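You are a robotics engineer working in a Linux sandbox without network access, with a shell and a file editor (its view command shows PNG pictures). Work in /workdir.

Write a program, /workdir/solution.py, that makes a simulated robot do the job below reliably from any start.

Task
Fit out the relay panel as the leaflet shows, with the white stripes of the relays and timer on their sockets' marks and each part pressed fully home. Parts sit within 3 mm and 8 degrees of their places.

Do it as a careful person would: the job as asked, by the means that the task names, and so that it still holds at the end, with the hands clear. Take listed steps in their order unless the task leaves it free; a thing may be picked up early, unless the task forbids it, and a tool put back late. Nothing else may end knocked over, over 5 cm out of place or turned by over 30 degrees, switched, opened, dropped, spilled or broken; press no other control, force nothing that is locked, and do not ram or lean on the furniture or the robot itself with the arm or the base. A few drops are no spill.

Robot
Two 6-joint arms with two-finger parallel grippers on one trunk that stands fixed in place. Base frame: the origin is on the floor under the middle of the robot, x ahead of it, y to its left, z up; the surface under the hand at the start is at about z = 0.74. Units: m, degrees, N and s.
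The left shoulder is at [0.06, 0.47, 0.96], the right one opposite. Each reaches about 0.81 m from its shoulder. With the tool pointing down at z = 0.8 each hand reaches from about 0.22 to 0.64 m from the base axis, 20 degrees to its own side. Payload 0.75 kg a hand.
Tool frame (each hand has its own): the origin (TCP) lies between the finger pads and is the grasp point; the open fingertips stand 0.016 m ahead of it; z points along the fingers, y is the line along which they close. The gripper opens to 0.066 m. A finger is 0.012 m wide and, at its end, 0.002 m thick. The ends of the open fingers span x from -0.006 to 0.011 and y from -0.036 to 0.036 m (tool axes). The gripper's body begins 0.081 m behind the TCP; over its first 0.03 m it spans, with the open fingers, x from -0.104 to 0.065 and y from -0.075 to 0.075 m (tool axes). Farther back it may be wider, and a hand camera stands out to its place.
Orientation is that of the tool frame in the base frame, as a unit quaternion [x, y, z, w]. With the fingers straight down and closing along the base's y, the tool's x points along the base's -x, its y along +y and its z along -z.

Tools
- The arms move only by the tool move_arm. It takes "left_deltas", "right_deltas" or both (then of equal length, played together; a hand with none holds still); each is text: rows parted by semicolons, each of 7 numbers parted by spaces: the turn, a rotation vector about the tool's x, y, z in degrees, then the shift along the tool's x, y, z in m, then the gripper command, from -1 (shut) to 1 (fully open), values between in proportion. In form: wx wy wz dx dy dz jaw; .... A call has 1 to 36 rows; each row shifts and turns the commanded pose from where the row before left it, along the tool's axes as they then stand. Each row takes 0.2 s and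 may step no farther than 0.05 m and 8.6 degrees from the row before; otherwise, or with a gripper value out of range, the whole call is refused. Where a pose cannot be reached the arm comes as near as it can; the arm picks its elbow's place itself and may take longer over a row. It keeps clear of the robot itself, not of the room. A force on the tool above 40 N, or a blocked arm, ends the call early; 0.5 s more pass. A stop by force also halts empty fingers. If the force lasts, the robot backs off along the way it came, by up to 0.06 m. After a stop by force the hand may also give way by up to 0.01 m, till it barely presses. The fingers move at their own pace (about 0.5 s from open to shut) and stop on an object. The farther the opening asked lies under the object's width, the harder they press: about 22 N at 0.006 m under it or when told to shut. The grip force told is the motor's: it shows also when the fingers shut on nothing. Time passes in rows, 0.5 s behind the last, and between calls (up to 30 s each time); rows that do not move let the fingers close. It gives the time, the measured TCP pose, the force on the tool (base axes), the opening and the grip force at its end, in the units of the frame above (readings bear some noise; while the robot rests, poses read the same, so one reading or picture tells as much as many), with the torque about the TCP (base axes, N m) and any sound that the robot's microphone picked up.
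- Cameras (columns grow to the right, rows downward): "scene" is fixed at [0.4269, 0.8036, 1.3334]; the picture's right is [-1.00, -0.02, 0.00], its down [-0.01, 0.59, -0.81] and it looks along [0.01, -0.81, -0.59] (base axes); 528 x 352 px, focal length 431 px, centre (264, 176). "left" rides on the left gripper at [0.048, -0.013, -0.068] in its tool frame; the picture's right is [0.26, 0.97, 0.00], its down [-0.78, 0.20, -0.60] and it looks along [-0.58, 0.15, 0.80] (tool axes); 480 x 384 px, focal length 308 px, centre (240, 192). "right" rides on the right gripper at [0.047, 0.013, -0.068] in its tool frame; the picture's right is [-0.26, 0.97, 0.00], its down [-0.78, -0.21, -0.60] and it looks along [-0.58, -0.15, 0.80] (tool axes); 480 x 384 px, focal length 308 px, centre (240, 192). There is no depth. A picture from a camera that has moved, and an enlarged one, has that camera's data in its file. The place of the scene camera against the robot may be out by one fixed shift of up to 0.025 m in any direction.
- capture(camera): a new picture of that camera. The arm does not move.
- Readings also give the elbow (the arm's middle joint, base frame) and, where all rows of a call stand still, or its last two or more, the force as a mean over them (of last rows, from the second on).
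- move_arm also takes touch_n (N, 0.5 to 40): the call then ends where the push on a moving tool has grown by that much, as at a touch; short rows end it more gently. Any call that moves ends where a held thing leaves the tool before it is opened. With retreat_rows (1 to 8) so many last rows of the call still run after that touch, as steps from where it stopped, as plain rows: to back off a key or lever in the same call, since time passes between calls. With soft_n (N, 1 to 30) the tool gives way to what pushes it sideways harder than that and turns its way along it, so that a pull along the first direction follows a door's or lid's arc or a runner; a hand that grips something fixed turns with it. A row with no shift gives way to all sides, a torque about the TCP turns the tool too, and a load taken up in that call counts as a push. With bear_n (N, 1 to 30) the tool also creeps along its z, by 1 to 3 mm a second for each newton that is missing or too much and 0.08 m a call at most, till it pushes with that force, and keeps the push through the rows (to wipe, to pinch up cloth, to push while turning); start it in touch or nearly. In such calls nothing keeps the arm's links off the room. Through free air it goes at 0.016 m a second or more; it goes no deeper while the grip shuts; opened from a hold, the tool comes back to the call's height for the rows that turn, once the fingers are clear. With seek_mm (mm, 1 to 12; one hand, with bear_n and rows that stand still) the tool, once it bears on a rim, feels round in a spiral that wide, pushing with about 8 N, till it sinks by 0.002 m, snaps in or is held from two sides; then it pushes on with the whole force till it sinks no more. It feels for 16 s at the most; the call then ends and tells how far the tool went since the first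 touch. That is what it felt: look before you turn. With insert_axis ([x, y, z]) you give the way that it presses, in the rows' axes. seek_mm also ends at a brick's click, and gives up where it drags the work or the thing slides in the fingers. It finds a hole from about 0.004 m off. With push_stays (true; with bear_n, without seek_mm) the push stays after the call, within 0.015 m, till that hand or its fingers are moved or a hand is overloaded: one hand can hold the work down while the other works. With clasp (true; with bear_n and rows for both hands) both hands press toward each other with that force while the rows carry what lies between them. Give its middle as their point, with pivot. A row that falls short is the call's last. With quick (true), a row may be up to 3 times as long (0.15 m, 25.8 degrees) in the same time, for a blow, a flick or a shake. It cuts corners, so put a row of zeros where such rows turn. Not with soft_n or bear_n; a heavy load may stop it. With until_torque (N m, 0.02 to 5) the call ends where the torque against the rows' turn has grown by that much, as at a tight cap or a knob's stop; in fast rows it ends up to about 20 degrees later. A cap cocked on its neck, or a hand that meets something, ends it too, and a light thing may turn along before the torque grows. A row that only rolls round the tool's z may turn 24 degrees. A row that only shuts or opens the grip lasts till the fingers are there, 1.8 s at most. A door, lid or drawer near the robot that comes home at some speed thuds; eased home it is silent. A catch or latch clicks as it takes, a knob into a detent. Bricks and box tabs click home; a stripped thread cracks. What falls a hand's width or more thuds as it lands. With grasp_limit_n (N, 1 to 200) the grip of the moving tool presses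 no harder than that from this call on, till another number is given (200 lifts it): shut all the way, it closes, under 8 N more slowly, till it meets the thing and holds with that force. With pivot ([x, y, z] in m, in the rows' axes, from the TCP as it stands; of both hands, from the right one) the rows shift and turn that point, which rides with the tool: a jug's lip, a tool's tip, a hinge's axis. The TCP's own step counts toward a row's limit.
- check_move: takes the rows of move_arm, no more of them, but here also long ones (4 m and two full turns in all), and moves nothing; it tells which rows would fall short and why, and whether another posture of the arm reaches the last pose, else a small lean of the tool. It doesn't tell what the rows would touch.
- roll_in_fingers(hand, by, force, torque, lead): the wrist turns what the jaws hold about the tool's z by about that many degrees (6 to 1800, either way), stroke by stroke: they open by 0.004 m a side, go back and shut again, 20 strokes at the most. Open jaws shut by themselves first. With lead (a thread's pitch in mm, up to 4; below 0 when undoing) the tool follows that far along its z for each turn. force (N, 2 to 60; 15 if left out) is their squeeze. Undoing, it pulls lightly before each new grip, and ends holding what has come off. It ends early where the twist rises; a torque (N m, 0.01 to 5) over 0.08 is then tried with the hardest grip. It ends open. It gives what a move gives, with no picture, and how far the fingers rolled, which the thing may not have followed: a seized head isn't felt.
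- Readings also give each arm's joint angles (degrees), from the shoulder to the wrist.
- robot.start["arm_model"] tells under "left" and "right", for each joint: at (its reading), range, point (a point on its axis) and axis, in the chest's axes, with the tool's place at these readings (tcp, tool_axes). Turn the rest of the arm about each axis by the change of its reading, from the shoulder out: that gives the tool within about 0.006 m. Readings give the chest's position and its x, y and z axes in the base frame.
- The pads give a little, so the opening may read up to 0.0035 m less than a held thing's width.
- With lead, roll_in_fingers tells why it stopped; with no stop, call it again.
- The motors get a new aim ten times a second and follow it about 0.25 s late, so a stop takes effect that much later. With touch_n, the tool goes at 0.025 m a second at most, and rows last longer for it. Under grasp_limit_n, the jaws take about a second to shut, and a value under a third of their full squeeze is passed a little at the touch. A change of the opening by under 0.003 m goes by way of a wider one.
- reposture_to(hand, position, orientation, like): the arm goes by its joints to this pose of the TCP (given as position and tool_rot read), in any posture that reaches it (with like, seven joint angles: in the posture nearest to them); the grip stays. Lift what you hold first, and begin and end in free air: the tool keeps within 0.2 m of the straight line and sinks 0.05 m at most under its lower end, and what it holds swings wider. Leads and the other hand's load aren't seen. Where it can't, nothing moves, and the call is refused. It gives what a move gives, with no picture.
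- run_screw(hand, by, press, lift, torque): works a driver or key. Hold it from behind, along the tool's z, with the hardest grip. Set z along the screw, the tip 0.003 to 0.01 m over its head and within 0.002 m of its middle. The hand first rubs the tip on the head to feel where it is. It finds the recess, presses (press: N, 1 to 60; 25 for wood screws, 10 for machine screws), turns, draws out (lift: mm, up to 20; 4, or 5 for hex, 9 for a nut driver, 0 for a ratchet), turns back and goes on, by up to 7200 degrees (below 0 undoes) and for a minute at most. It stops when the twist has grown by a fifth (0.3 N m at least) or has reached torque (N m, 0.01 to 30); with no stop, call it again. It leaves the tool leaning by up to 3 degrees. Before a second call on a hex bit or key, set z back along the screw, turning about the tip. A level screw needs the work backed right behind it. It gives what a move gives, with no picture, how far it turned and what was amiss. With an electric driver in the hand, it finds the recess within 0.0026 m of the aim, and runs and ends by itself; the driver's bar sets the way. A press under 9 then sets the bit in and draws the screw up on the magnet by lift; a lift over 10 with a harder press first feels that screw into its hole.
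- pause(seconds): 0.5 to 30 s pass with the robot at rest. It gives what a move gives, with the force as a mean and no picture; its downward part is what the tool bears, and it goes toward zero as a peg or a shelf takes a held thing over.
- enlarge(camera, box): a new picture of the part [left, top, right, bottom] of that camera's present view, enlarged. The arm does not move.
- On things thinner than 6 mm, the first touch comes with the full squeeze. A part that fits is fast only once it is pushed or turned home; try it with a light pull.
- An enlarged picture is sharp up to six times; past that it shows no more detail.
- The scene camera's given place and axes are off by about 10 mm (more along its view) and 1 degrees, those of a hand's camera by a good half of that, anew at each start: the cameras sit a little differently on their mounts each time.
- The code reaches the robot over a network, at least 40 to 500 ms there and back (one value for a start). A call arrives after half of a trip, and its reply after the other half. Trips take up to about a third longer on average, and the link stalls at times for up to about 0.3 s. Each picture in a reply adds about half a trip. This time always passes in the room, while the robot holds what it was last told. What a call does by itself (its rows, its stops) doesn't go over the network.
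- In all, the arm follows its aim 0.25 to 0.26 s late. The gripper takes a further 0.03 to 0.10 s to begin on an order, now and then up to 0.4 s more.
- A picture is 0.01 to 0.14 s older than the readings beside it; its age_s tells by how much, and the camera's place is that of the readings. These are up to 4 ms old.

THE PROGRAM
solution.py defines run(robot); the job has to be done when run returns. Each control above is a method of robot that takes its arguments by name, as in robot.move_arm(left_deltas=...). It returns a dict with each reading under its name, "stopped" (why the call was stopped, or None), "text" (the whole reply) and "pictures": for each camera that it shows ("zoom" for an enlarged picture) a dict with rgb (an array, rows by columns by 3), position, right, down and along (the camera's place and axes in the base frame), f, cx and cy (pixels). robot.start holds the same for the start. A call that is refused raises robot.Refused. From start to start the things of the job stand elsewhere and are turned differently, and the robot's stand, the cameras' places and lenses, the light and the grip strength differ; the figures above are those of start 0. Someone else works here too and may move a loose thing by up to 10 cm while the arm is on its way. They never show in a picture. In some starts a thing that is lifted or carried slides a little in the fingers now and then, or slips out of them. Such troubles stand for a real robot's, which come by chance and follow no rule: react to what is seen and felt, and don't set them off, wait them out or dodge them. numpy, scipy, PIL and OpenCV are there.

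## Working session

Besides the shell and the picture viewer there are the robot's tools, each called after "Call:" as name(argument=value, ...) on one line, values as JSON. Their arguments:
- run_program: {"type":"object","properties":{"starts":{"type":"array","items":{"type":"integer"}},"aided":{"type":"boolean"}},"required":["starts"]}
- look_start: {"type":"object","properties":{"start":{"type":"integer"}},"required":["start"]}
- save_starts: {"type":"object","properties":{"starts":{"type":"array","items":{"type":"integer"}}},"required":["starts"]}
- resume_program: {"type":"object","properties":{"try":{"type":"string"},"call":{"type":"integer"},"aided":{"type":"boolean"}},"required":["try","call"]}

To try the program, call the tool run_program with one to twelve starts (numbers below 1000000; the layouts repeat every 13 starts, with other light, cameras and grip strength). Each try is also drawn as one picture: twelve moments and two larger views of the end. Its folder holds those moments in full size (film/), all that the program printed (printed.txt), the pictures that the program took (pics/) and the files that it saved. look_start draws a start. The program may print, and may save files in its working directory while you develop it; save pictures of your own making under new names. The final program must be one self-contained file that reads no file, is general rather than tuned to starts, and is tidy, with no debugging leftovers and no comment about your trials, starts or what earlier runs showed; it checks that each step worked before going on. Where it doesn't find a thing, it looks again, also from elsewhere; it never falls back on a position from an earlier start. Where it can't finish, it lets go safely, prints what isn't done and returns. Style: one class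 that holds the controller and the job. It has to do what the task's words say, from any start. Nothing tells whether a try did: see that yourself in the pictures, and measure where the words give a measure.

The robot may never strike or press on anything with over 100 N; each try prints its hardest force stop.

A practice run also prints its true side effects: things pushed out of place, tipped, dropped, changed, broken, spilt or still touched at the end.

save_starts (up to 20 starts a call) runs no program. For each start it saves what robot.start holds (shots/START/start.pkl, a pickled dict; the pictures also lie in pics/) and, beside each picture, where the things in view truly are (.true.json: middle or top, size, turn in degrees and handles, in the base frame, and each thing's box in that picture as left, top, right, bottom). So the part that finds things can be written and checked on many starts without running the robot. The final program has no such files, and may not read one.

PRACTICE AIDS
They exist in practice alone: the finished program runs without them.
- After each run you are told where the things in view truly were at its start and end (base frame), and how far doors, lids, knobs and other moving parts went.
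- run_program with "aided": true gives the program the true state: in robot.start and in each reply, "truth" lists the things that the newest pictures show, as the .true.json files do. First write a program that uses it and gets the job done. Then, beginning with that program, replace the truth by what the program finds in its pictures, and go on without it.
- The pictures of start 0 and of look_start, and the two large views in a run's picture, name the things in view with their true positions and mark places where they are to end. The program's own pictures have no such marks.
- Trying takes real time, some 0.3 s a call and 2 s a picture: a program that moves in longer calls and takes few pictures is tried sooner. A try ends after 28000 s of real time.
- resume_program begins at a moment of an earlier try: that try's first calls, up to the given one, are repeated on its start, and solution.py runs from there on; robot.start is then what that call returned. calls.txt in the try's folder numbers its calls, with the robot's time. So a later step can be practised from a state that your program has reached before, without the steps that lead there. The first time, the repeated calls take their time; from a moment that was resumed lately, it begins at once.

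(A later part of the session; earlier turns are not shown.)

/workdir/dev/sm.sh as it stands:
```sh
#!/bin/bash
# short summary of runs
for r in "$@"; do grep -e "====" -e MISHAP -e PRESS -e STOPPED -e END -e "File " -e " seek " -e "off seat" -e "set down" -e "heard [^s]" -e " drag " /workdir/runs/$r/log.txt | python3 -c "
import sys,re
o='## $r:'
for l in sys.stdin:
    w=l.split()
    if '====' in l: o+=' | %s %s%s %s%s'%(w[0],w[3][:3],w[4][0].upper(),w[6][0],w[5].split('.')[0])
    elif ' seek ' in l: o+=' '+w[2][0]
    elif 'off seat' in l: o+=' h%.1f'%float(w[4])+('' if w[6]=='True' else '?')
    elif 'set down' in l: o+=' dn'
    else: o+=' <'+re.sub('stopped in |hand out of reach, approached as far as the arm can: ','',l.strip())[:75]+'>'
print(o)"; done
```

Call:
run_program(starts=[109,110,111,112,113,114,115,116,117,118,119,120], aided=true)

```text
start 109: the program ran to its end; ended at 1953 s after 852 calls; force stops 0; side effects: none; picture: runs/036_start109/film.png
truly, at the start (base frame, m): blue topped relay middle [0.322, 0.125, 0.772], turned 57.0 degrees; orange relay middle [0.354, 0.022, 0.772], turned 92.0 degrees; blue topped relay middle [0.397, 0.39, 0.772], turned 51.0 degrees; grey timer middle [0.688, 0.125, 0.756], turned 177.0 degrees; green fuse middle [0.648, -0.148, 0.747], turned -70.0 degrees; green fuse middle [0.564, -0.107, 0.747], turned 65.0 degrees; red fuse middle [0.428, -0.045, 0.752], turned 104.0 degrees; clear fuse cover middle [0.563, -0.179, 0.758], turned 102.0 degrees; clear fuse cover middle [0.641, -0.079, 0.758], turned 178.0 degrees; clear fuse cover middle [0.544, -0.255, 0.758], turned 167.0 degrees; red link plug middle [0.618, 0.214, 0.762], turned 0.0 degrees; yellow link plug middle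 [0.383, 0.144, 0.759], turned 27.0 degrees; blue link plug middle [0.446, 0.204, 0.759], turned 46.0 degrees; black link plug middle [0.353, 0.223, 0.759], turned 50.0 degrees; new blue coil middle [0.485, -0.36, 0.753], turned -82.0 degrees
truly, at the end (base frame, m): blue topped relay middle [0.58, 0.03, 0.785], turned -90.0 degrees; orange relay middle [0.58, 0.091, 0.784], turned -90.0 degrees; blue topped relay middle [0.579, 0.154, 0.785], turned -90.0 degrees; grey timer middle [0.58, -0.033, 0.786], turned -90.0 degrees; red fuse middle [0.489, 0.082, 0.77], turned -90.0 degrees; clear fuse cover middle [0.488, 0.122, 0.776], turned -90.0 degrees; clear fuse cover middle [0.488, 0.082, 0.776], turned -90.0 degrees; clear fuse cover middle [0.488, 0.162, 0.776], turned -90.0 degrees; red link plug middle [0.512, 0.024, 0.771], turned -90.0 degrees; yellow link plug middle [0.512, -0.036, 0.771], turned 90.0 degrees; blue link plug middle [0.468, 0.024, 0.771], turned 90.0 degrees; black link plug middle [0.468, -0.036, 0.771], turned -90.0 degrees; grey arc cover middle [0.5, -0.52, 0.83], turned -90.0 degrees; red armature middle [0.5, -0.52, 0.812], turned -90.0 degrees; white coil retainer middle [0.5, -0.52, 0.79], turned -90.0 degrees; burnt coil middle [0.5, -0.52, 0.773], turned -90.0 degrees
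All parts are fitted.

start 110: the program ran to its end; ended at 2118 s after 914 calls; force stops 0; side effects: none; picture: runs/036_start110/film.png
truly, at the start (base frame, m): blue topped relay middle [0.321, 0.126, 0.772], turned 102.0 degrees; orange relay middle [0.661, 0.422, 0.772], turned -33.0 degrees; blue topped relay middle [0.588, 0.105, 0.772], turned 58.0 degrees; grey timer middle [0.628, 0.178, 0.756], turned 75.0 degrees; green fuse middle [0.346, -0.219, 0.747], turned 62.0 degrees; green fuse middle [0.328, 0.019, 0.747], turned 2.0 degrees; red fuse middle [0.451, 0.102, 0.755], turned 87.0 degrees; clear fuse cover middle [0.288, -0.037, 0.758], turned 79.0 degrees; clear fuse cover middle [0.526, -0.168, 0.758], turned 23.0 degrees; clear fuse cover middle [0.61, -0.056, 0.758], turned -160.0 degrees; red link plug middle [0.757, 0.284, 0.759], turned -22.0 degrees; yellow link plug middle [0.38, 0.146, 0.759], turned 158.0 degrees; blue link plug middle [0.336, 0.241, 0.759], turned -22.0 degrees; black link plug middle [0.386, 0.246, 0.759], turned 60.0 degrees; new blue coil middle [0.435, -0.31, 0.753], turned -82.0 degrees
truly, at the end (base frame, m): blue topped relay middle [0.53, 0.203, 0.784], turned -90.0 degrees; orange relay middle [0.53, 0.141, 0.784], turned -90.0 degrees; blue topped relay middle [0.53, 0.079, 0.785], turned -90.0 degrees; grey timer middle [0.53, 0.017, 0.787], turned -90.0 degrees; red fuse middle [0.439, 0.132, 0.77], turned 90.0 degrees; clear fuse cover middle [0.438, 0.212, 0.776], turned -90.0 degrees; clear fuse cover middle [0.438, 0.172, 0.776], turned 90.0 degrees; clear fuse cover middle [0.438, 0.132, 0.776], turned -90.0 degrees; red link plug middle [0.462, 0.074, 0.771],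 turned -90.0 degrees; yellow link plug middle [0.462, 0.014, 0.771], turned 90.0 degrees; blue link plug middle [0.418, 0.074, 0.771], turned 90.0 degrees; black link plug middle [0.418, 0.014, 0.771], turned 90.0 degrees; grey arc cover middle [0.45, -0.47, 0.83], turned -90.0 degrees; white coil retainer middle [0.45, -0.47, 0.79], turned -90.0 degrees; burnt coil middle [0.45, -0.47, 0.773], turned -90.0 degrees; new blue coil middle [0.435, -0.31, 0.753], turned -82.0 degrees
fuse cover: the part isn't where it was
All parts are fitted.

start 111: the program ran to its end; ended at 2664 s after 1086 calls; force stops 0; side effects: none; picture: runs/036_start111/film.png
truly, at the start (base frame, m): blue topped relay middle [0.63, 0.146, 0.772], turned 98.0 degrees; orange relay middle [0.619, -0.057, 0.772], turned 84.0 degrees; blue topped relay middle [0.632, 0.074, 0.772], turned 16.0 degrees; grey timer middle [0.547, -0.06, 0.77], turned -160.0 degrees; green fuse middle [0.353, -0.236, 0.747], turned -3.0 degrees; green fuse middle [0.459, -0.538, 0.747], turned 13.0 degrees; red fuse middle [0.624, -0.114, 0.747], turned 53.0 degrees; clear fuse cover middle [0.303, -0.468, 0.758], turned 80.0 degrees; clear fuse cover middle [0.53, -0.509, 0.758], turned 143.0 degrees; clear fuse cover middle [0.615, -0.353, 0.758], turned -166.0 degrees; red link plug middle [0.347, -0.069, 0.759], turned -86.0 degrees; yellow link plug middle [0.539, -0.372, 0.759], turned -26.0 degrees; blue link plug middle [0.309, 0.071, 0.759], turned -177.0 degrees; black link plug middle [0.492, 0.127, 0.759], turned 67.0 degrees; blue work shirt middle [0.467, 0.373, 0.784], its own corners (two of the hem, then the upper outer ends) [[0.373, 0.365, 0.744], [0.477,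 0.392, 0.742], [0.386, 0.244, 0.752], [0.398, 0.432, 0.741]], the middle of its top edge [0.577, 0.341, 0.744], 12% lying open
truly, at the end (base frame, m): blue topped relay middle [0.53, -0.097, 0.784], turned -90.0 degrees; orange relay middle [0.53, -0.159, 0.784], turned -90.0 degrees; blue topped relay middle [0.53, -0.221, 0.784], turned -90.0 degrees; grey timer middle [0.53, -0.283, 0.786], turned -90.0 degrees; green fuse middle [0.439, -0.088, 0.77], turned 90.0 degrees; green fuse middle [0.439, -0.128, 0.77], turned 90.0 degrees; red fuse middle [0.439, -0.168, 0.77], turned 90.0 degrees; clear fuse cover middle [0.438, -0.128, 0.776], turned -90.0 degrees; clear fuse cover middle [0.438, -0.088, 0.776], turned 90.0 degrees; clear fuse cover middle [0.438, -0.168, 0.776], turned -90.0 degrees; red link plug middle [0.462, -0.226, 0.77], turned -90.0 degrees; yellow link plug middle [0.462, -0.286, 0.771], turned -90.0 degrees; blue link plug middle [0.418, -0.226, 0.771], turned -90.0 degrees; black link plug middle [0.418, -0.286, 0.771], turned 90.0 degrees; blue work shirt middle [0.467, 0.373, 0.784], its own corners (two of the hem, then the upper outer ends) [[0.373, 0.365, 0.744], [0.477, 0.392, 0.742], [0.386, 0.244, 0.752], [0.398, 0.432, 0.741]], the middle of its top edge [0.577, 0.341, 0.744], 12% lying open; new blue coil middle [0.435, -0.61, 0.753], turned -82.0 degrees
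timer: stopped in row 16 (right hand): the held thing left the tool; the commanded pose is now the measured one
blue relay: stopped in row 10 (right hand): the held thing left the tool; the commanded pose is now the measured one
All parts are fitted.

start 112: the program ran to its end; ended at 2316 s after 1079 calls; force stops 1, the hardest at 40 N; side effects: none; picture: runs/036_start112/film.png
truly, at the start (base frame, m): blue topped relay middle [0.602, -0.068, 0.772], turned 153.0 degrees; orange relay middle [0.612, 0.234, 0.772], turned -34.0 degrees; blue topped relay middle [0.582, 0.069, 0.772], turned -20.0 degrees; grey timer middle [0.33, 0.059, 0.774], turned -161.0 degrees; green fuse middle [0.526, -0.25, 0.747], turned 65.0 degrees; green fuse middle [0.369, 0.211, 0.747], turned 108.0 degrees; clear fuse cover middle [0.341, -0.259, 0.758], turned 6.0 degrees; clear fuse cover middle [0.326, -0.047, 0.758], turned 14.0 degrees; clear fuse cover middle [0.637, -0.15, 0.758], turned 42.0 degrees; red link plug middle [0.621, 0.161, 0.759], turned -109.0 degrees; yellow link plug middle [0.396, 0.374, 0.759], turned 127.0 degrees; blue link plug middle [0.309, 0.334, 0.759], turned -75.0 degrees; black link plug middle [0.485, 0.215, 0.759], turned 33.0 degrees; new blue coil middle [0.435, -0.36, 0.753], turned -82.0 degrees
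truly, at the end (base frame, m): blue topped relay middle [0.53, 0.029, 0.784], turned -90.0 degrees; orange relay middle [0.529, 0.092, 0.785], turned -90.0 degrees; grey timer middle [0.529, -0.033, 0.787], turned -90.0 degrees; red link plug middle [0.462, 0.024, 0.771], turned -90.0 degrees; yellow link plug middle [0.462, -0.035, 0.771], turned -90.0 degrees; blue link plug middle [0.418, 0.024, 0.771], turned 90.0 degrees; black link plug middle [0.418, -0.036, 0.771], turned -90.0 degrees; grey arc cover middle [0.45, -0.52, 0.83], turned -90.0 degrees; white coil retainer middle [0.45, -0.52, 0.79], turned -90.0 degrees; burnt coil middle [0.45, -0.52, 0.773], turned -90.0 degrees; new blue coil middle [0.435, -0.36, 0.753], turned -82.0 degrees
fuse cover: the arm fell short
fuse cover: the arm fell short
red plug: stopped in row 6 (left hand): the held thing left the tool; the commanded pose is now the measured one
All parts are fitted.

start 113: the program ran to its end; ended at 2061 s after 927 calls; force stops 0; side effects: none; picture: runs/036_start113/film.png
truly, at the start (base frame, m): blue topped relay middle [0.517, 0.228, 0.756], turned 22.0 degrees; orange relay middle [0.346, 0.077, 0.772], turned -147.0 degrees; blue topped relay middle [0.397, -0.061, 0.772], turned -126.0 degrees; grey timer middle [0.574, 0.023, 0.768], turned 0.0 degrees; green fuse middle [0.427, -0.147, 0.752], turned 125.0 degrees; green fuse middle [0.386, -0.424, 0.747], turned -137.0 degrees; red fuse middle [0.291, -0.246, 0.747], turned 97.0 degrees; clear fuse cover middle [0.546, -0.463, 0.758], turned 102.0 degrees; clear fuse cover middle [0.391, -0.279, 0.758], turned -45.0 degrees; clear fuse cover middle [0.611, -0.329, 0.758], turned -117.0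 degrees; red link plug middle [0.309, -0.133, 0.759], turned -26.0 degrees; yellow link plug middle [0.349, -0.082, 0.759], turned -101.0 degrees; blue link plug middle [0.514, 0.012, 0.749], turned -22.0 degrees; black link plug middle [0.665, -0.154, 0.759], turned -8.0 degrees; new blue coil middle [0.485, -0.56, 0.753], turned -82.0 degrees; blue work shirt middle [0.517, 0.423, 0.784], its own corners (two of the hem, then the upper outer ends) [[0.423, 0.415, 0.744], [0.527, 0.442, 0.742], [0.436, 0.294, 0.752], [0.448, 0.482, 0.741]], the middle of its top edge [0.627, 0.391, 0.744], 12% lying open
truly, at the end (base frame, m): blue topped relay middle [0.58, -0.171, 0.785], turned -90.0 degrees; orange relay middle [0.579, -0.11, 0.785], turned -90.0 degrees; blue topped relay middle [0.58, -0.047, 0.784], turned -90.0 degrees; grey timer middle [0.58, -0.233, 0.786], turned -90.0 degrees; green fuse middle [0.489, -0.038, 0.77], turned 90.0 degrees; clear fuse cover middle [0.488, -0.078, 0.776], turned -90.0 degrees; clear fuse cover middle [0.488, -0.118, 0.776], turned 90.0 degrees; clear fuse cover middle [0.488, -0.038, 0.776], turned -90.0 degrees; red link plug middle [0.512, -0.176, 0.771], turned 90.0 degrees; yellow link plug middle [0.512, -0.236, 0.771], turned 90.0 degrees; blue link plug middle [0.468, -0.176, 0.771], turned 90.0 degrees; black link plug middle [0.468, -0.236, 0.771], turned 90.0 degrees; blue work shirt middle [0.517, 0.423, 0.784], its own corners (two of the hem, then the upper outer ends) [[0.423, 0.415, 0.744], [0.527, 0.442, 0.742], [0.436, 0.294, 0.752], [0.448, 0.482, 0.741]], the middle of its top edge [0.627, 0.391, 0.744], 12% lying open; new blue coil middle [0.485, -0.56, 0.753], turned -82.0 degrees; grey arc cover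 middle [0.5, -0.72, 0.83], turned -90.0 degrees
orange relay: the part slipped out of the fingers
All parts are fitted.

start 114: the program ran to its end; ended at 1752 s after 744 calls; force stops 0; side effects: none; picture: runs/036_start114/film.png
truly, at the start (base frame, m): blue topped relay middle [0.705, 0.198, 0.772], turned 76.0 degrees; orange relay middle [0.637, 0.074, 0.772], turned -100.0 degrees; blue topped relay middle [0.411, 0.063, 0.772], turned -178.0 degrees; grey timer middle [0.316, 0.065, 0.774], turned 133.0 degrees; green fuse middle [0.609, -0.378, 0.747], turned -120.0 degrees; green fuse middle [0.311, -0.441, 0.747], turned 139.0 degrees; red fuse middle [0.359, -0.325, 0.747], turned -9.0 degrees; clear fuse cover middle [0.357, -0.078, 0.758], turned 89.0 degrees; clear fuse cover middle [0.506, -0.325, 0.758], turned -152.0 degrees; clear fuse cover middle [0.631, -0.271, 0.758], turned 173.0 degrees; red link plug middle [0.617, 0.135, 0.759], turned -179.0 degrees; yellow link plug middle [0.587, -0.122, 0.759], turned 149.0 degrees; blue link plug middle [0.3, 0.169, 0.759], turned -135.0 degrees; black link plug middle [0.634, -0.039, 0.759], turned -71.0 degrees; blue work shirt middle [0.467, 0.473, 0.784], its own corners (two of the hem, then the upper outer ends) [[0.373, 0.465, 0.744], [0.477, 0.492, 0.742], [0.386, 0.344, 0.752], [0.398, 0.532, 0.741]], the middle of its top edge [0.577, 0.441, 0.744], 12% lying open; new blue coil middle [0.435, -0.51, 0.753], turned -82.0 degrees
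truly, at the end (base frame, m): blue topped relay middle [0.53, -0.121, 0.785], turned -90.0 degrees; orange relay middle [0.531, -0.059, 0.785], turned -90.0 degrees; grey timer middle [0.53, -0.183, 0.787], turned -90.0 degrees; green fuse middle [0.439, 0.012, 0.77], turned -90.0 degrees; green fuse middle [0.439, -0.028, 0.77], turned -90.0 degrees; clear fuse cover middle [0.438, -0.028, 0.776], turned 90.0 degrees; clear fuse cover middle [0.438, 0.012, 0.776], turned 90.0 degrees; clear fuse cover middle [0.438, -0.068, 0.776], turned -90.0 degrees; red link plug middle [0.462, -0.126, 0.771], turned -90.0 degrees; yellow link plug middle [0.462, -0.186, 0.771], turned 90.0 degrees; blue link plug middle [0.418, -0.126, 0.771], turned -90.0 degrees; black link plug middle [0.418, -0.186, 0.771], turned -90.0 degrees; blue work shirt middle [0.467, 0.473, 0.784], its own corners (two of the hem, then the upper outer ends) [[0.373, 0.465, 0.744], [0.477, 0.492, 0.742], [0.386, 0.344, 0.752], [0.398, 0.532, 0.741]], the middle of its top edge [0.577, 0.441, 0.744], 12% lying open; grey arc cover middle [0.45, -0.67, 0.83], turned -90.0 degrees; new blue coil middle [0.435, -0.51, 0.753], turned -82.0 degrees; white coil retainer middle [0.45, -0.67, 0.79], turned -90.0 degrees
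All parts are fitted.

start 115: the program ran to its end; ended at 2495 s after 1101 calls; force stops 0; side effects: none; picture: runs/036_start115/film.png
truly, at the start (base frame, m): blue topped relay middle [0.476, 0.066, 0.772], turned 147.0 degrees; orange relay middle [0.544, 0.375, 0.756], turned 64.0 degrees; blue topped relay middle [0.35, 0.154, 0.772], turned -117.0 degrees; grey timer middle [0.652, 0.376, 0.756], turned -16.0 degrees; green fuse middle [0.539, -0.129, 0.747], turned 88.0 degrees; green fuse middle [0.407, -0.166, 0.747], turned 35.0 degrees; red fuse middle [0.587, -0.295, 0.747], turned 16.0 degrees; clear fuse cover middle [0.446, -0.26, 0.758], turned 11.0 degrees; clear fuse cover middle [0.637, -0.188, 0.758], turned -86.0 degrees; clear fuse cover middle [0.454, -0.384, 0.758], turned -91.0 degrees; red link plug middle [0.436, 0.3, 0.759], turned 126.0 degrees; yellow link plug middle [0.654, -0.14, 0.759], turned 74.0 degrees; blue link plug middle [0.722, 0.298, 0.759], turned -64.0 degrees; black link plug middle [0.481, -0.007, 0.759], turned -111.0 degrees; new blue coil middle [0.535, -0.41, 0.753], turned -82.0 degrees
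truly, at the end (base frame, m): blue topped relay middle [0.629, 0.103, 0.785], turned -90.0 degrees; orange relay middle [0.63, 0.041, 0.784], turned -90.0 degrees; blue topped relay middle [0.63, -0.021, 0.784], turned -90.0 degrees; grey timer middle [0.629, -0.083, 0.787], turned -90.0 degrees; green fuse middle [0.539, 0.072, 0.77], turned 90.0 degrees; green fuse middle [0.539, 0.112, 0.77], turned -90.0 degrees; red fuse middle [0.539, 0.032, 0.77], turned 90.0 degrees; clear fuse cover middle [0.538, 0.112, 0.776], turned -90.0 degrees; clear fuse cover middle [0.538, 0.032, 0.776], turned -90.0 degrees; clear fuse cover middle [0.538, 0.072, 0.776], turned 90.0 degrees; red link plug middle [0.562, -0.026, 0.771], turned -90.0 degrees; yellow link plug middle [0.562, -0.086, 0.771], turned 90.0 degrees; blue link plug middle [0.518, -0.026, 0.771], turned -90.0 degrees; black link plug middle [0.518, -0.086, 0.771], turned -90.0 degrees; grey arc cover middle [0.55, -0.57, 0.83], turned -90.0 degrees; red armature middle [0.55, -0.57, 0.812], turned -90.0 degrees
blue relay: stopped in row 9 (right hand): the held thing left the tool; the commanded pose is now the measured one
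All parts are fitted.

start 116: the program ran to its end; ended at 1816 s after 837 calls; force stops 0; side effects: none; picture: runs/036_start116/film.png
truly, at the start (base frame, m): blue topped relay middle [0.363, 0.265, 0.772], turned -129.0 degrees; orange relay middle [0.545, 0.375, 0.756], turned -116.0 degrees; blue topped relay middle [0.469, 0.212, 0.777], turned -90.0 degrees; grey timer middle [0.631, 0.119, 0.774], turned -74.0 degrees; green fuse middle [0.604, -0.156, 0.747], turned -13.0 degrees; clear fuse cover middle [0.407, 0.015, 0.758], turned -134.0 degrees; clear fuse cover middle [0.645, -0.261, 0.758], turned 4.0 degrees; clear fuse cover middle [0.331, -0.316, 0.758], turned -88.0 degrees; red link plug middle [0.671, 0.293, 0.759], turned -103.0 degrees; yellow link plug middle [0.652, -0.128, 0.759], turned 77.0 degrees; blue link plug middle [0.465, 0.15, 0.759], turned -25.0 degrees; black link plug middle [0.312, 0.066, 0.759], turned 125.0 degrees; grey arc cover middle [0.5, -0.57, 0.83], turned -90.0 degrees; red armature middle [0.5, -0.57, 0.812], turned -90.0 degrees; white coil retainer middle [0.5, -0.57, 0.79], turned -90.0 degrees; burnt coil middle [0.5, -0.57, 0.773], turned -90.0 degrees
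truly, at the end (base frame, m): blue topped relay middle [0.58, -0.021, 0.784], turned -90.0 degrees; orange relay middle [0.58, 0.041, 0.784], turned -90.0 degrees; blue topped relay middle [0.58, 0.103, 0.785], turned -90.0 degrees; grey timer middle [0.581, -0.083, 0.787], turned -90.0 degrees; green fuse middle [0.489, 0.072, 0.77], turned -90.0 degrees; green fuse middle [0.489, 0.112, 0.77], turned -90.0 degrees; red fuse middle [0.489, 0.032, 0.77], turned 90.0 degrees; clear fuse cover middle [0.488, 0.112, 0.776], turned -90.0 degrees; clear fuse cover middle [0.488, 0.032, 0.776], turned 90.0 degrees; clear fuse cover middle [0.488, 0.072, 0.776], turned 90.0 degrees; red link plug middle [0.512, -0.025, 0.771], turned -90.0 degrees; yellow link plug middle [0.512, -0.087, 0.771], turned 90.0 degrees; black link plug middle [0.468, -0.086, 0.771], turned 90.0 degrees; grey arc cover middle [0.5, -0.57, 0.83], turned -90.0 degrees; red armature middle [0.5, -0.57, 0.812], turned -90.0 degrees; white coil retainer middle [0.5, -0.57, 0.79], turned -90.0 degrees
All parts are fitted.

start 117: the program ran to its end; ended at 1928 s after 928 calls; force stops 0; side effects: none; picture: runs/036_start117/film.png
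truly, at the start (base frame, m): blue topped relay middle [0.428, 0.023, 0.772], turned 10.0 degrees; orange relay middle [0.369, 0.105, 0.772], turned 87.0 degrees; blue topped relay middle [0.312, 0.234, 0.772], turned 125.0 degrees; grey timer middle [0.49, 0.203, 0.766], turned 158.0 degrees; green fuse middle [0.485, -0.093, 0.747], turned -71.0 degrees; green fuse middle [0.72, -0.181, 0.747], turned -171.0 degrees; red fuse middle [0.615, -0.135, 0.747], turned 81.0 degrees; clear fuse cover middle [0.542, -0.196, 0.758], turned 25.0 degrees; clear fuse cover middle [0.573, -0.296, 0.758], turned -160.0 degrees; clear fuse cover middle [0.278, -0.045, 0.758], turned -16.0 degrees; red link plug middle [0.292, 0.152, 0.759], turned 100.0 degrees; yellow link plug middle [0.412, -0.033, 0.759], turned 93.0 degrees; blue link plug middle [0.614, 0.399, 0.759], turned -160.0 degrees; black link plug middle [0.674, 0.131, 0.759], turned -94.0 degrees; new blue coil middle [0.485, -0.36, 0.753], turned -82.0 degrees
truly, at the end (base frame, m): blue topped relay middle [0.58, 0.029, 0.785], turned -90.0 degrees; orange relay middle [0.58, 0.091, 0.784], turned -90.0 degrees; blue topped relay middle [0.579, 0.153, 0.785], turned -90.0 degrees; grey timer middle [0.58, -0.033, 0.787], turned -90.0 degrees; green fuse middle [0.489, 0.162, 0.77], turned 90.0 degrees; green fuse middle [0.489, 0.122, 0.77], turned -90.0 degrees; red fuse middle [0.489, 0.082, 0.77], turned -90.0 degrees; clear fuse cover middle [0.488, 0.082, 0.776], turned -90.0 degrees; clear fuse cover middle [0.488, 0.122, 0.776], turned -90.0 degrees; clear fuse cover middle [0.488, 0.162, 0.776], turned 90.0 degrees; red link plug middle [0.512, 0.024, 0.771], turned -90.0 degrees; yellow link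 plug middle [0.512, -0.036, 0.77], turned 90.0 degrees; blue link plug middle [0.468, 0.024, 0.771], turned -90.0 degrees; black link plug middle [0.468, -0.036, 0.771], turned 90.0 degrees; grey arc cover middle [0.5, -0.52, 0.83], turned -90.0 degrees; red armature middle [0.5, -0.52, 0.812], turned -90.0 degrees
All parts are fitted.

start 118: the program ran to its end; ended at 2422 s after 1068 calls; force stops 0; side effects: none; picture: runs/036_start118/film.png
truly, at the start (base frame, m): blue topped relay middle [0.389, -0.057, 0.756], turned -107.0 degrees; orange relay middle [0.371, 0.242, 0.756], turned 68.0 degrees; blue topped relay middle [0.421, -0.001, 0.772], turned -119.0 degrees; grey timer middle [0.529, 0.112, 0.774], turned 81.0 degrees; green fuse middle [0.448, -0.204, 0.747], turned 103.0 degrees; green fuse middle [0.375, -0.405, 0.747], turned -42.0 degrees; red fuse middle [0.568, -0.445, 0.747], turned 127.0 degrees; clear fuse cover middle [0.555, -0.215, 0.758], turned 99.0 degrees; clear fuse cover middle [0.616, -0.342, 0.758], turned -151.0 degrees; clear fuse cover middle [0.315, -0.221, 0.758], turned 65.0 degrees; red link plug middle [0.666, -0.129, 0.759], turned 76.0 degrees; yellow link plug middle [0.636, 0.098, 0.746], turned 119.0 degrees; blue link plug middle [0.682, 0.188, 0.759], turned 68.0 degrees; black link plug middle [0.429, 0.046, 0.751], turned 179.0 degrees; new blue coil middle [0.485, -0.46, 0.753], turned -82.0 degrees; grey arc cover middle [0.5, -0.62, 0.83], turned -90.0 degrees
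truly, at the end (base frame, m): blue topped relay middle [0.58, 0.053, 0.785], turned -90.0 degrees; orange relay middle [0.58, -0.01, 0.785], turned -90.0 degrees; blue topped relay middle [0.579, -0.071, 0.785], turned -90.0 degrees; grey timer middle [0.58, -0.133, 0.787], turned -90.0 degrees; green fuse middle [0.489, 0.022, 0.77], turned -90.0 degrees; green fuse middle [0.489, 0.062, 0.77], turned -90.0 degrees; red fuse middle [0.489, -0.018, 0.77], turned -90.0 degrees; clear fuse cover middle [0.488, 0.062, 0.776], turned 90.0 degrees; clear fuse cover middle [0.488, -0.018, 0.776], turned -90.0 degrees; clear fuse cover middle [0.488, 0.022, 0.776], turned -90.0 degrees; red link plug middle [0.512, -0.076, 0.771], turned 90.0 degrees; yellow link plug middle [0.512, -0.136, 0.771], turned -90.0 degrees; blue link plug middle [0.468, -0.076, 0.771], turned -90.0 degrees; black link plug middle [0.468, -0.136, 0.771], turned -90.0 degrees; grey arc cover middle [0.5, -0.62, 0.83], turned -90.0 degrees; red armature middle [0.5, -0.62, 0.812], turned -90.0 degrees
yellow plug: the jaws didn't shut on the part as they should
yellow plug: the jaws didn't shut on the part as they should
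blue relay: the jaws didn't shut on the part as they should
yellow plug: the jaws didn't shut on the part as they should
timer: the part isn't where it was
blue relay: the part isn't where it was
All parts are fitted.

start 119: the program ran to its end; ended at 1590 s after 791 calls; force stops 0; side effects: none; picture: runs/036_start119/film.png
truly, at the start (base frame, m): blue topped relay middle [0.698, 0.194, 0.772], turned -180.0 degrees; orange relay middle [0.637, 0.227, 0.772], turned 25.0 degrees; blue topped relay middle [0.717, 0.364, 0.772], turned 73.0 degrees; grey timer middle [0.35, 0.212, 0.774], turned 149.0 degrees; green fuse middle [0.491, -0.079, 0.755], turned 92.0 degrees; green fuse middle [0.658, -0.086, 0.747], turned 166.0 degrees; red fuse middle [0.604, -0.207, 0.747], turned 167.0 degrees; clear fuse cover middle [0.658, 0.067, 0.758], turned -11.0 degrees; clear fuse cover middle [0.377, -0.15, 0.758], turned 111.0 degrees; clear fuse cover middle [0.328, 0.094, 0.758], turned 93.0 degrees; red link plug middle [0.359, 0.354, 0.759], turned 137.0 degrees; yellow link plug middle [0.411, 0.28, 0.759], turned -50.0 degrees; blue link plug middle [0.478, 0.316, 0.759], turned -114.0 degrees; black link plug middle [0.609, 0.295, 0.759], turned -1.0 degrees; new blue coil middle [0.485, -0.26, 0.753], turned -82.0 degrees; blue work shirt middle [0.516, 0.723, 0.784], its own corners (two of the hem, then the upper outer ends) [[0.423, 0.715, 0.744], [0.527, 0.742, 0.742], [0.436, 0.594, 0.752], [0.448, 0.782, 0.741]], the middle of its top edge [0.627, 0.691, 0.744], 12% lying open
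truly, at the end (base frame, m): blue topped relay middle [0.581, 0.129, 0.785], turned -90.0 degrees; orange relay middle [0.581, 0.191, 0.785], turned -90.0 degrees; blue topped relay middle [0.58, 0.253, 0.785], turned -90.0 degrees; grey timer middle [0.58, 0.068, 0.787], turned -90.0 degrees; clear fuse cover middle [0.488, 0.182, 0.776], turned -90.0 degrees; clear fuse cover middle [0.488, 0.262, 0.776], turned -90.0 degrees; red link plug middle [0.512, 0.124, 0.771], turned -90.0 degrees; yellow link plug middle [0.512, 0.064, 0.771], turned 90.0 degrees; blue link plug middle [0.468, 0.124, 0.771], turned 90.0 degrees; black link plug middle [0.468, 0.064, 0.771], turned -90.0 degrees; grey arc cover middle [0.5, -0.42, 0.83], turned -90.0 degrees; red armature middle [0.5, -0.42, 0.812], turned -90.0 degrees; white coil retainer middle [0.5, -0.42, 0.79], turned -90.0 degrees; burnt coil middle [0.5, -0.42, 0.773], turned -90.0 degrees
green fuse: the jaws didn't shut on the part as they should
All parts are fitted.

start 120: the program ran to its end; ended at 2000 s after 916 calls; force stops 0; side effects: none; picture: runs/036_start120/film.png
truly, at the start (base frame, m): blue topped relay middle [0.296, 0.331, 0.756], turned 136.0 degrees; orange relay middle [0.679, 0.34, 0.772], turned 41.0 degrees; blue topped relay middle [0.397, 0.281, 0.756], turned 57.0 degrees; grey timer middle [0.475, 0.213, 0.768], turned 90.0 degrees; green fuse middle [0.354, 0.038, 0.747], turned 82.0 degrees; green fuse middle [0.387, 0.117, 0.747], turned 51.0 degrees; red fuse middle [0.377, -0.042, 0.747], turned 172.0 degrees; clear fuse cover middle [0.543, -0.098, 0.758], turned -87.0 degrees; clear fuse cover middle [0.296, -0.13, 0.758], turned 164.0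 degrees; clear fuse cover middle [0.407, -0.301, 0.758], turned 10.0 degrees; red link plug middle [0.541, 0.206, 0.759], turned 118.0 degrees; yellow link plug middle [0.66, 0.124, 0.759], turned -67.0 degrees; blue link plug middle [0.692, 0.397, 0.759], turned 175.0 degrees; black link plug middle [0.3, 0.162, 0.759], turned 163.0 degrees; new blue coil middle [0.485, -0.36, 0.753], turned -82.0 degrees
truly, at the end (base frame, m): blue topped relay middle [0.58, 0.029, 0.785], turned -90.0 degrees; orange relay middle [0.58, 0.091, 0.784], turned -90.0 degrees; blue topped relay middle [0.58, 0.153, 0.785], turned -90.0 degrees; grey timer middle [0.58, -0.033, 0.786], turned -90.0 degrees; green fuse middle [0.489, 0.122, 0.77], turned -90.0 degrees; green fuse middle [0.489, 0.162, 0.77], turned 90.0 degrees; red fuse middle [0.489, 0.082, 0.77], turned -90.0 degrees; clear fuse cover middle [0.488, 0.082, 0.776], turned -89.0 degrees; clear fuse cover middle [0.488, 0.162, 0.776], turned -90.0 degrees; clear fuse cover middle [0.488, 0.122, 0.776], turned 90.0 degrees; red link plug middle [0.512, 0.024, 0.771], turned 90.0 degrees; yellow link plug middle [0.512, -0.036, 0.771], turned -90.0 degrees; blue link plug middle [0.468, 0.024, 0.771], turned 90.0 degrees; black link plug middle [0.468, -0.036, 0.77], turned -90.0 degrees; grey arc cover middle [0.5, -0.52, 0.83], turned -90.0 degrees; red armature middle [0.5, -0.52, 0.812], turned -90.0 degrees
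green fuse: the jaws didn't shut on the part as they should
blue relay: stopped in row 10 (left hand): the held thing left the tool; the commanded pose is now the measured one
orange relay: stopped in row 2 (left hand): the held thing left the tool; the commanded pose is now the measured one
All parts are fitted.
```

```bash
cd /workdir && cp -r src keep/src036 && for r in runs/036_*; do echo $r snaps $(grep "heard" $r/log.txt | grep -o snap | wc -l) pops $(grep heard $r/log.txt | grep -o pop | wc -l) press $(grep -c PRESS $r/log.txt) other: $(grep heard $r/log.txt | grep -v -e snap -e pop | cut -c1-40 | tr '\n' ';'); done; dev/sm.sh 036_start111 036_start112 036_start118 036_start120
```

```text
runs/036_start109 snaps 14 pops 0 press 1 other:
runs/036_start110 snaps 14 pops 0 press 1 other:
runs/036_start111 snaps 14 pops 0 press 0 other:
runs/036_start112 snaps 14 pops 0 press 2 other:
runs/036_start113 snaps 15 pops 1 press 1 other:
runs/036_start114 snaps 14 pops 0 press 0 other:
runs/036_start115 snaps 14 pops 0 press 1 other:
runs/036_start116 snaps 14 pops 0 press 0 other:
runs/036_start117 snaps 14 pops 0 press 1 other:
runs/036_start118 snaps 14 pops 0 press 0 other:
runs/036_start119 snaps 14 pops 0 press 0 other:
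runs/036_start120 snaps 14 pops 0 press 0 other:
## 036_start111: | 393 greF r0 T h-0.2 | 467 greF r0 T h0.1 | 533 redF r5 dn | 598 redF r0 T h0.1 | 660 greC r0 T h0.2 | 730 greC r0 T h0.4 | 794 greC r0 T h0.3 | 852 redP r0 T h-0.0 | 919 yelP r0 T h0.0 | 980 bluP r0 T h0.2 | 1047 blaP l5 dn | 1103 blaP r5 dn | 1163 blaP r1 T h0.4 | 1230 greR r7 <1258 STOPPED row 16 (right hand): the held thing left the tool; the command> <1258 MISHAP row 16 (right hand): the held thing left the tool; the commande> | 1499 bluR l4 F | 1588 bluR r0 <1614 STOPPED row 10 (right hand): the held thing left the tool; the command> <1614 MISHAP row 10 (right hand): the held thing left the tool; the commande> | 1774 bluR l5 F | 1869 bluR r0 F h-0.6 | 1958 oraR r9 F | 2045 oraR r0 T h-0.4 | 2134 bluR l6 F | 2211 bluR r0 T h-0.5 | 2517 greR r6 dn | 2584 greR r1 T h0.5 <2664 END cpu 268 real 2726 home 14>
## 036_start112: | 381 greF l0 T h-0.1 | 444 greF r3 T h-0.0 | 505 redF r1 T h0.5 | 556 greC l0 T h0.5 | 609 greC r3 dn <649 STOPPED None ['left row 4 (row 4: the arm would meet the other arm; sho> <650 STOPPED None ['left row 1 (row 1: the arm would meet the other arm; sho> <651 STOPPED None ['left row 1 (row 1: the arm would meet the other arm; sho> <652 STOPPED None ['left row 1 (row 1: the arm would meet the other arm; sho> <653 STOPPED None ['left row 1 (row 1: the arm would meet the other arm; sho> <654 STOPPED None ['left row 1 (row 1: the arm would meet the other arm; sho> <655 STOPPED None ['left row 1 (row 1: the arm would meet the other arm; sho> <656 STOPPED None ['left row 1 (row 1: the arm would meet the other arm; sho> <657 STOPPED None ['left row 1 (row 1: the arm would meet the other arm; sho> <657 OUTER MISHAP the arm fell short> | 657 greC r3 <659 STOPPED None ['left row 1 (row 1: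 the arm would meet the other arm; sho> <660 STOPPED None ['left row 1 (row 1: the arm would meet the other arm; sho> <661 STOPPED None ['left row 1 (row 1: the arm would meet the other arm; sho> <661 MISHAP the arm fell short> <663 STOPPED None ['right row 1 (row 1: the arm would meet the other arm; sh> <665 STOPPED None ['left row 1 (row 1: the arm would meet the other arm; sho> <666 STOPPED None ['left row 1 (row 1: the arm would meet the other arm; sho> <668 STOPPED row 1 (left hand): the arm was blocked (arm near the other arm)> <669 STOPPED None ['left row 1 (row 1: the arm would meet the other arm; sho> <671 STOPPED None ['left row 1 (row 1: the arm would meet the other arm; sho> <673 STOPPED None ['left row 1 (row 1: the arm would meet the other arm; sho> <674 STOPPED None ['left row 1 (row 1: the arm would meet the other arm; sho> <676 STOPPED None ['left row 1 (row 1: the arm would meet the other arm; sho> <678 STOPPED None ['left row 1 (row 1: the arm would meet the other arm; sho> <680 STOPPED None ['left row 1 (row 1: the arm would meet the other arm; sho> <681 STOPPED None ['left row 1 (row 1: the arm would meet the other arm; sho> <683 STOPPED None ['left row 1 (row 1: the arm would meet the other arm; sho> <685 STOPPED None ['left row 1 (row 1: the arm would meet the other arm; sho> <686 STOPPED None ['left row 1 (row 1: the arm would meet the other arm; sho> <688 STOPPED None ['left row 1 (row 1: the arm would meet the other arm; sho> <688 STOPPED None ['left row 1 (row 1: the arm would meet the other arm; sho> <690 STOPPED None ['left row 1 (row 1: the arm would meet the other arm; sho> <690 STOPPED None ['left row 1 (row 1: the arm would meet the other arm; sho> <692 STOPPED None ['left row 1 (row 1: the arm would meet the other arm; sho> <694 STOPPED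 None ['left row 1 (row 1: the arm would meet the other arm; sho> <696 STOPPED None ['left row 1 (row 1: the arm would meet the other arm; sho> | 938 greC l0 T h0.6 | 993 greC Ninf <993 drag left [695.5 88.9 809.2] [604.5 32.9 809.2]> | 1532 greC r1 T h0.8 | 1590 bluR l5 F | 1665 redP l1 F <1704 STOPPED row 5 (left hand): the force on the tool passed its limit at 4> <1706 STOPPED row 6 (left hand): the held thing left the tool; the commanded> <1706 MISHAP row 6 (left hand): the held thing left the tool; the commanded > <1721 PRESS 1.18 4.38 6.20 False> h0.3 | 1762 yelP l1 F h0.4 | 1830 bluP l0 T h0.3 | 1900 blaP l0 T h0.1 | 1972 bluR l0 F h0.4 | 2038 oraR l0 F h0.5 | 2114 bluR r6 F <2195 PRESS 1.77 3.26 2.78 False> h-0.5 | 2236 greR r1 F h0.4 <2316 END cpu 256 real 2493 home 14>
## 036_start118: | 444 greF r3 dn | 512 greF l0 T h-0.2 | 570 greF r3 T h0.2 | 628 redF r0 T h0.0 | 688 greC r2 T h0.4 | 749 greC r1 T h0.4 | 802 greC r0 T h0.5 | 861 redP r3 T h0.1 | 932 yelP Ninf <932 drag left [631.5 90.5 766.2] [645.5 97.5 766.2]> | 967 yelP Ninf <967 drag left [633.5 100.5 768. ] [668.5 121.5 768. ]> | 1009 greR l6 dn | 1080 yelP l18 <1102 MISHAP the jaws didn't shut on the part as they should> | 1116 yelP l19 <1129 MISHAP the jaws didn't shut on the part as they should> | 1144 bluR l6 <1167 MISHAP the jaws didn't shut on the part as they should> | 1200 bluR l7 dn | 1275 yelP l16 <1291 MISHAP the jaws didn't shut on the part as they should> | 1308 yelP l17 dn | 1374 yelP r1 T h0.2 | 1454 bluP l6 dn | 1525 bluP r3 T h0.3 | 1601 greR r5 <1612 MISHAP the part isn't where it was> | 1622 blaP l9 dn | 1687 blaP r1 T h0.3 | 1757 bluR l1 <1782 MISHAP the part isn't where it was> | 1858 bluR l3 T h0.1 | 1961 oraR l7 dn | 2035 oraR r2 F h0.3 | 2118 bluR r9 dn | 2185 bluR r1 F h0.2 | 2265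 greR l5 dn | 2334 greR r1 F h-0.1 <2422 END cpu 152 real 2408 home 14>
## 036_start120: | 454 greF l0 <470 MISHAP the jaws didn't shut on the part as they should> | 546 greF l0 T h-0.2 | 603 greF l0 T h0.1 | 666 redF l0 T h0.1 | 727 greC l0 T h0.3 | 787 greC r3 dn | 848 greC l0 T h0.6 | 905 greC r3 T h0.2 | 968 redP l0 T h0.0 | 1048 yelP l3 F h0.0 | 1130 bluP l0 F h0.2 | 1202 blaP l0 T h0.2 | 1282 bluR l5 <1303 STOPPED row 10 (left hand): the held thing left the tool; the commande> <1303 MISHAP row 10 (left hand): the held thing left the tool; the commanded> | 1386 bluR l2 F h0.0 | 1469 oraR l1 <1488 STOPPED row 2 (left hand): the held thing left the tool; the commanded> <1488 MISHAP row 2 (left hand): the held thing left the tool; the commanded > | 1543 oraR l5 dn | 1599 oraR l1 T h-0.1 | 1688 bluR l8 dn | 1739 bluR l3 F h-0.1 | 1845 greR l8 dn | 1906 greR r1 T h-0.6 <2000 END cpu 163 real 2205 home 14>
```

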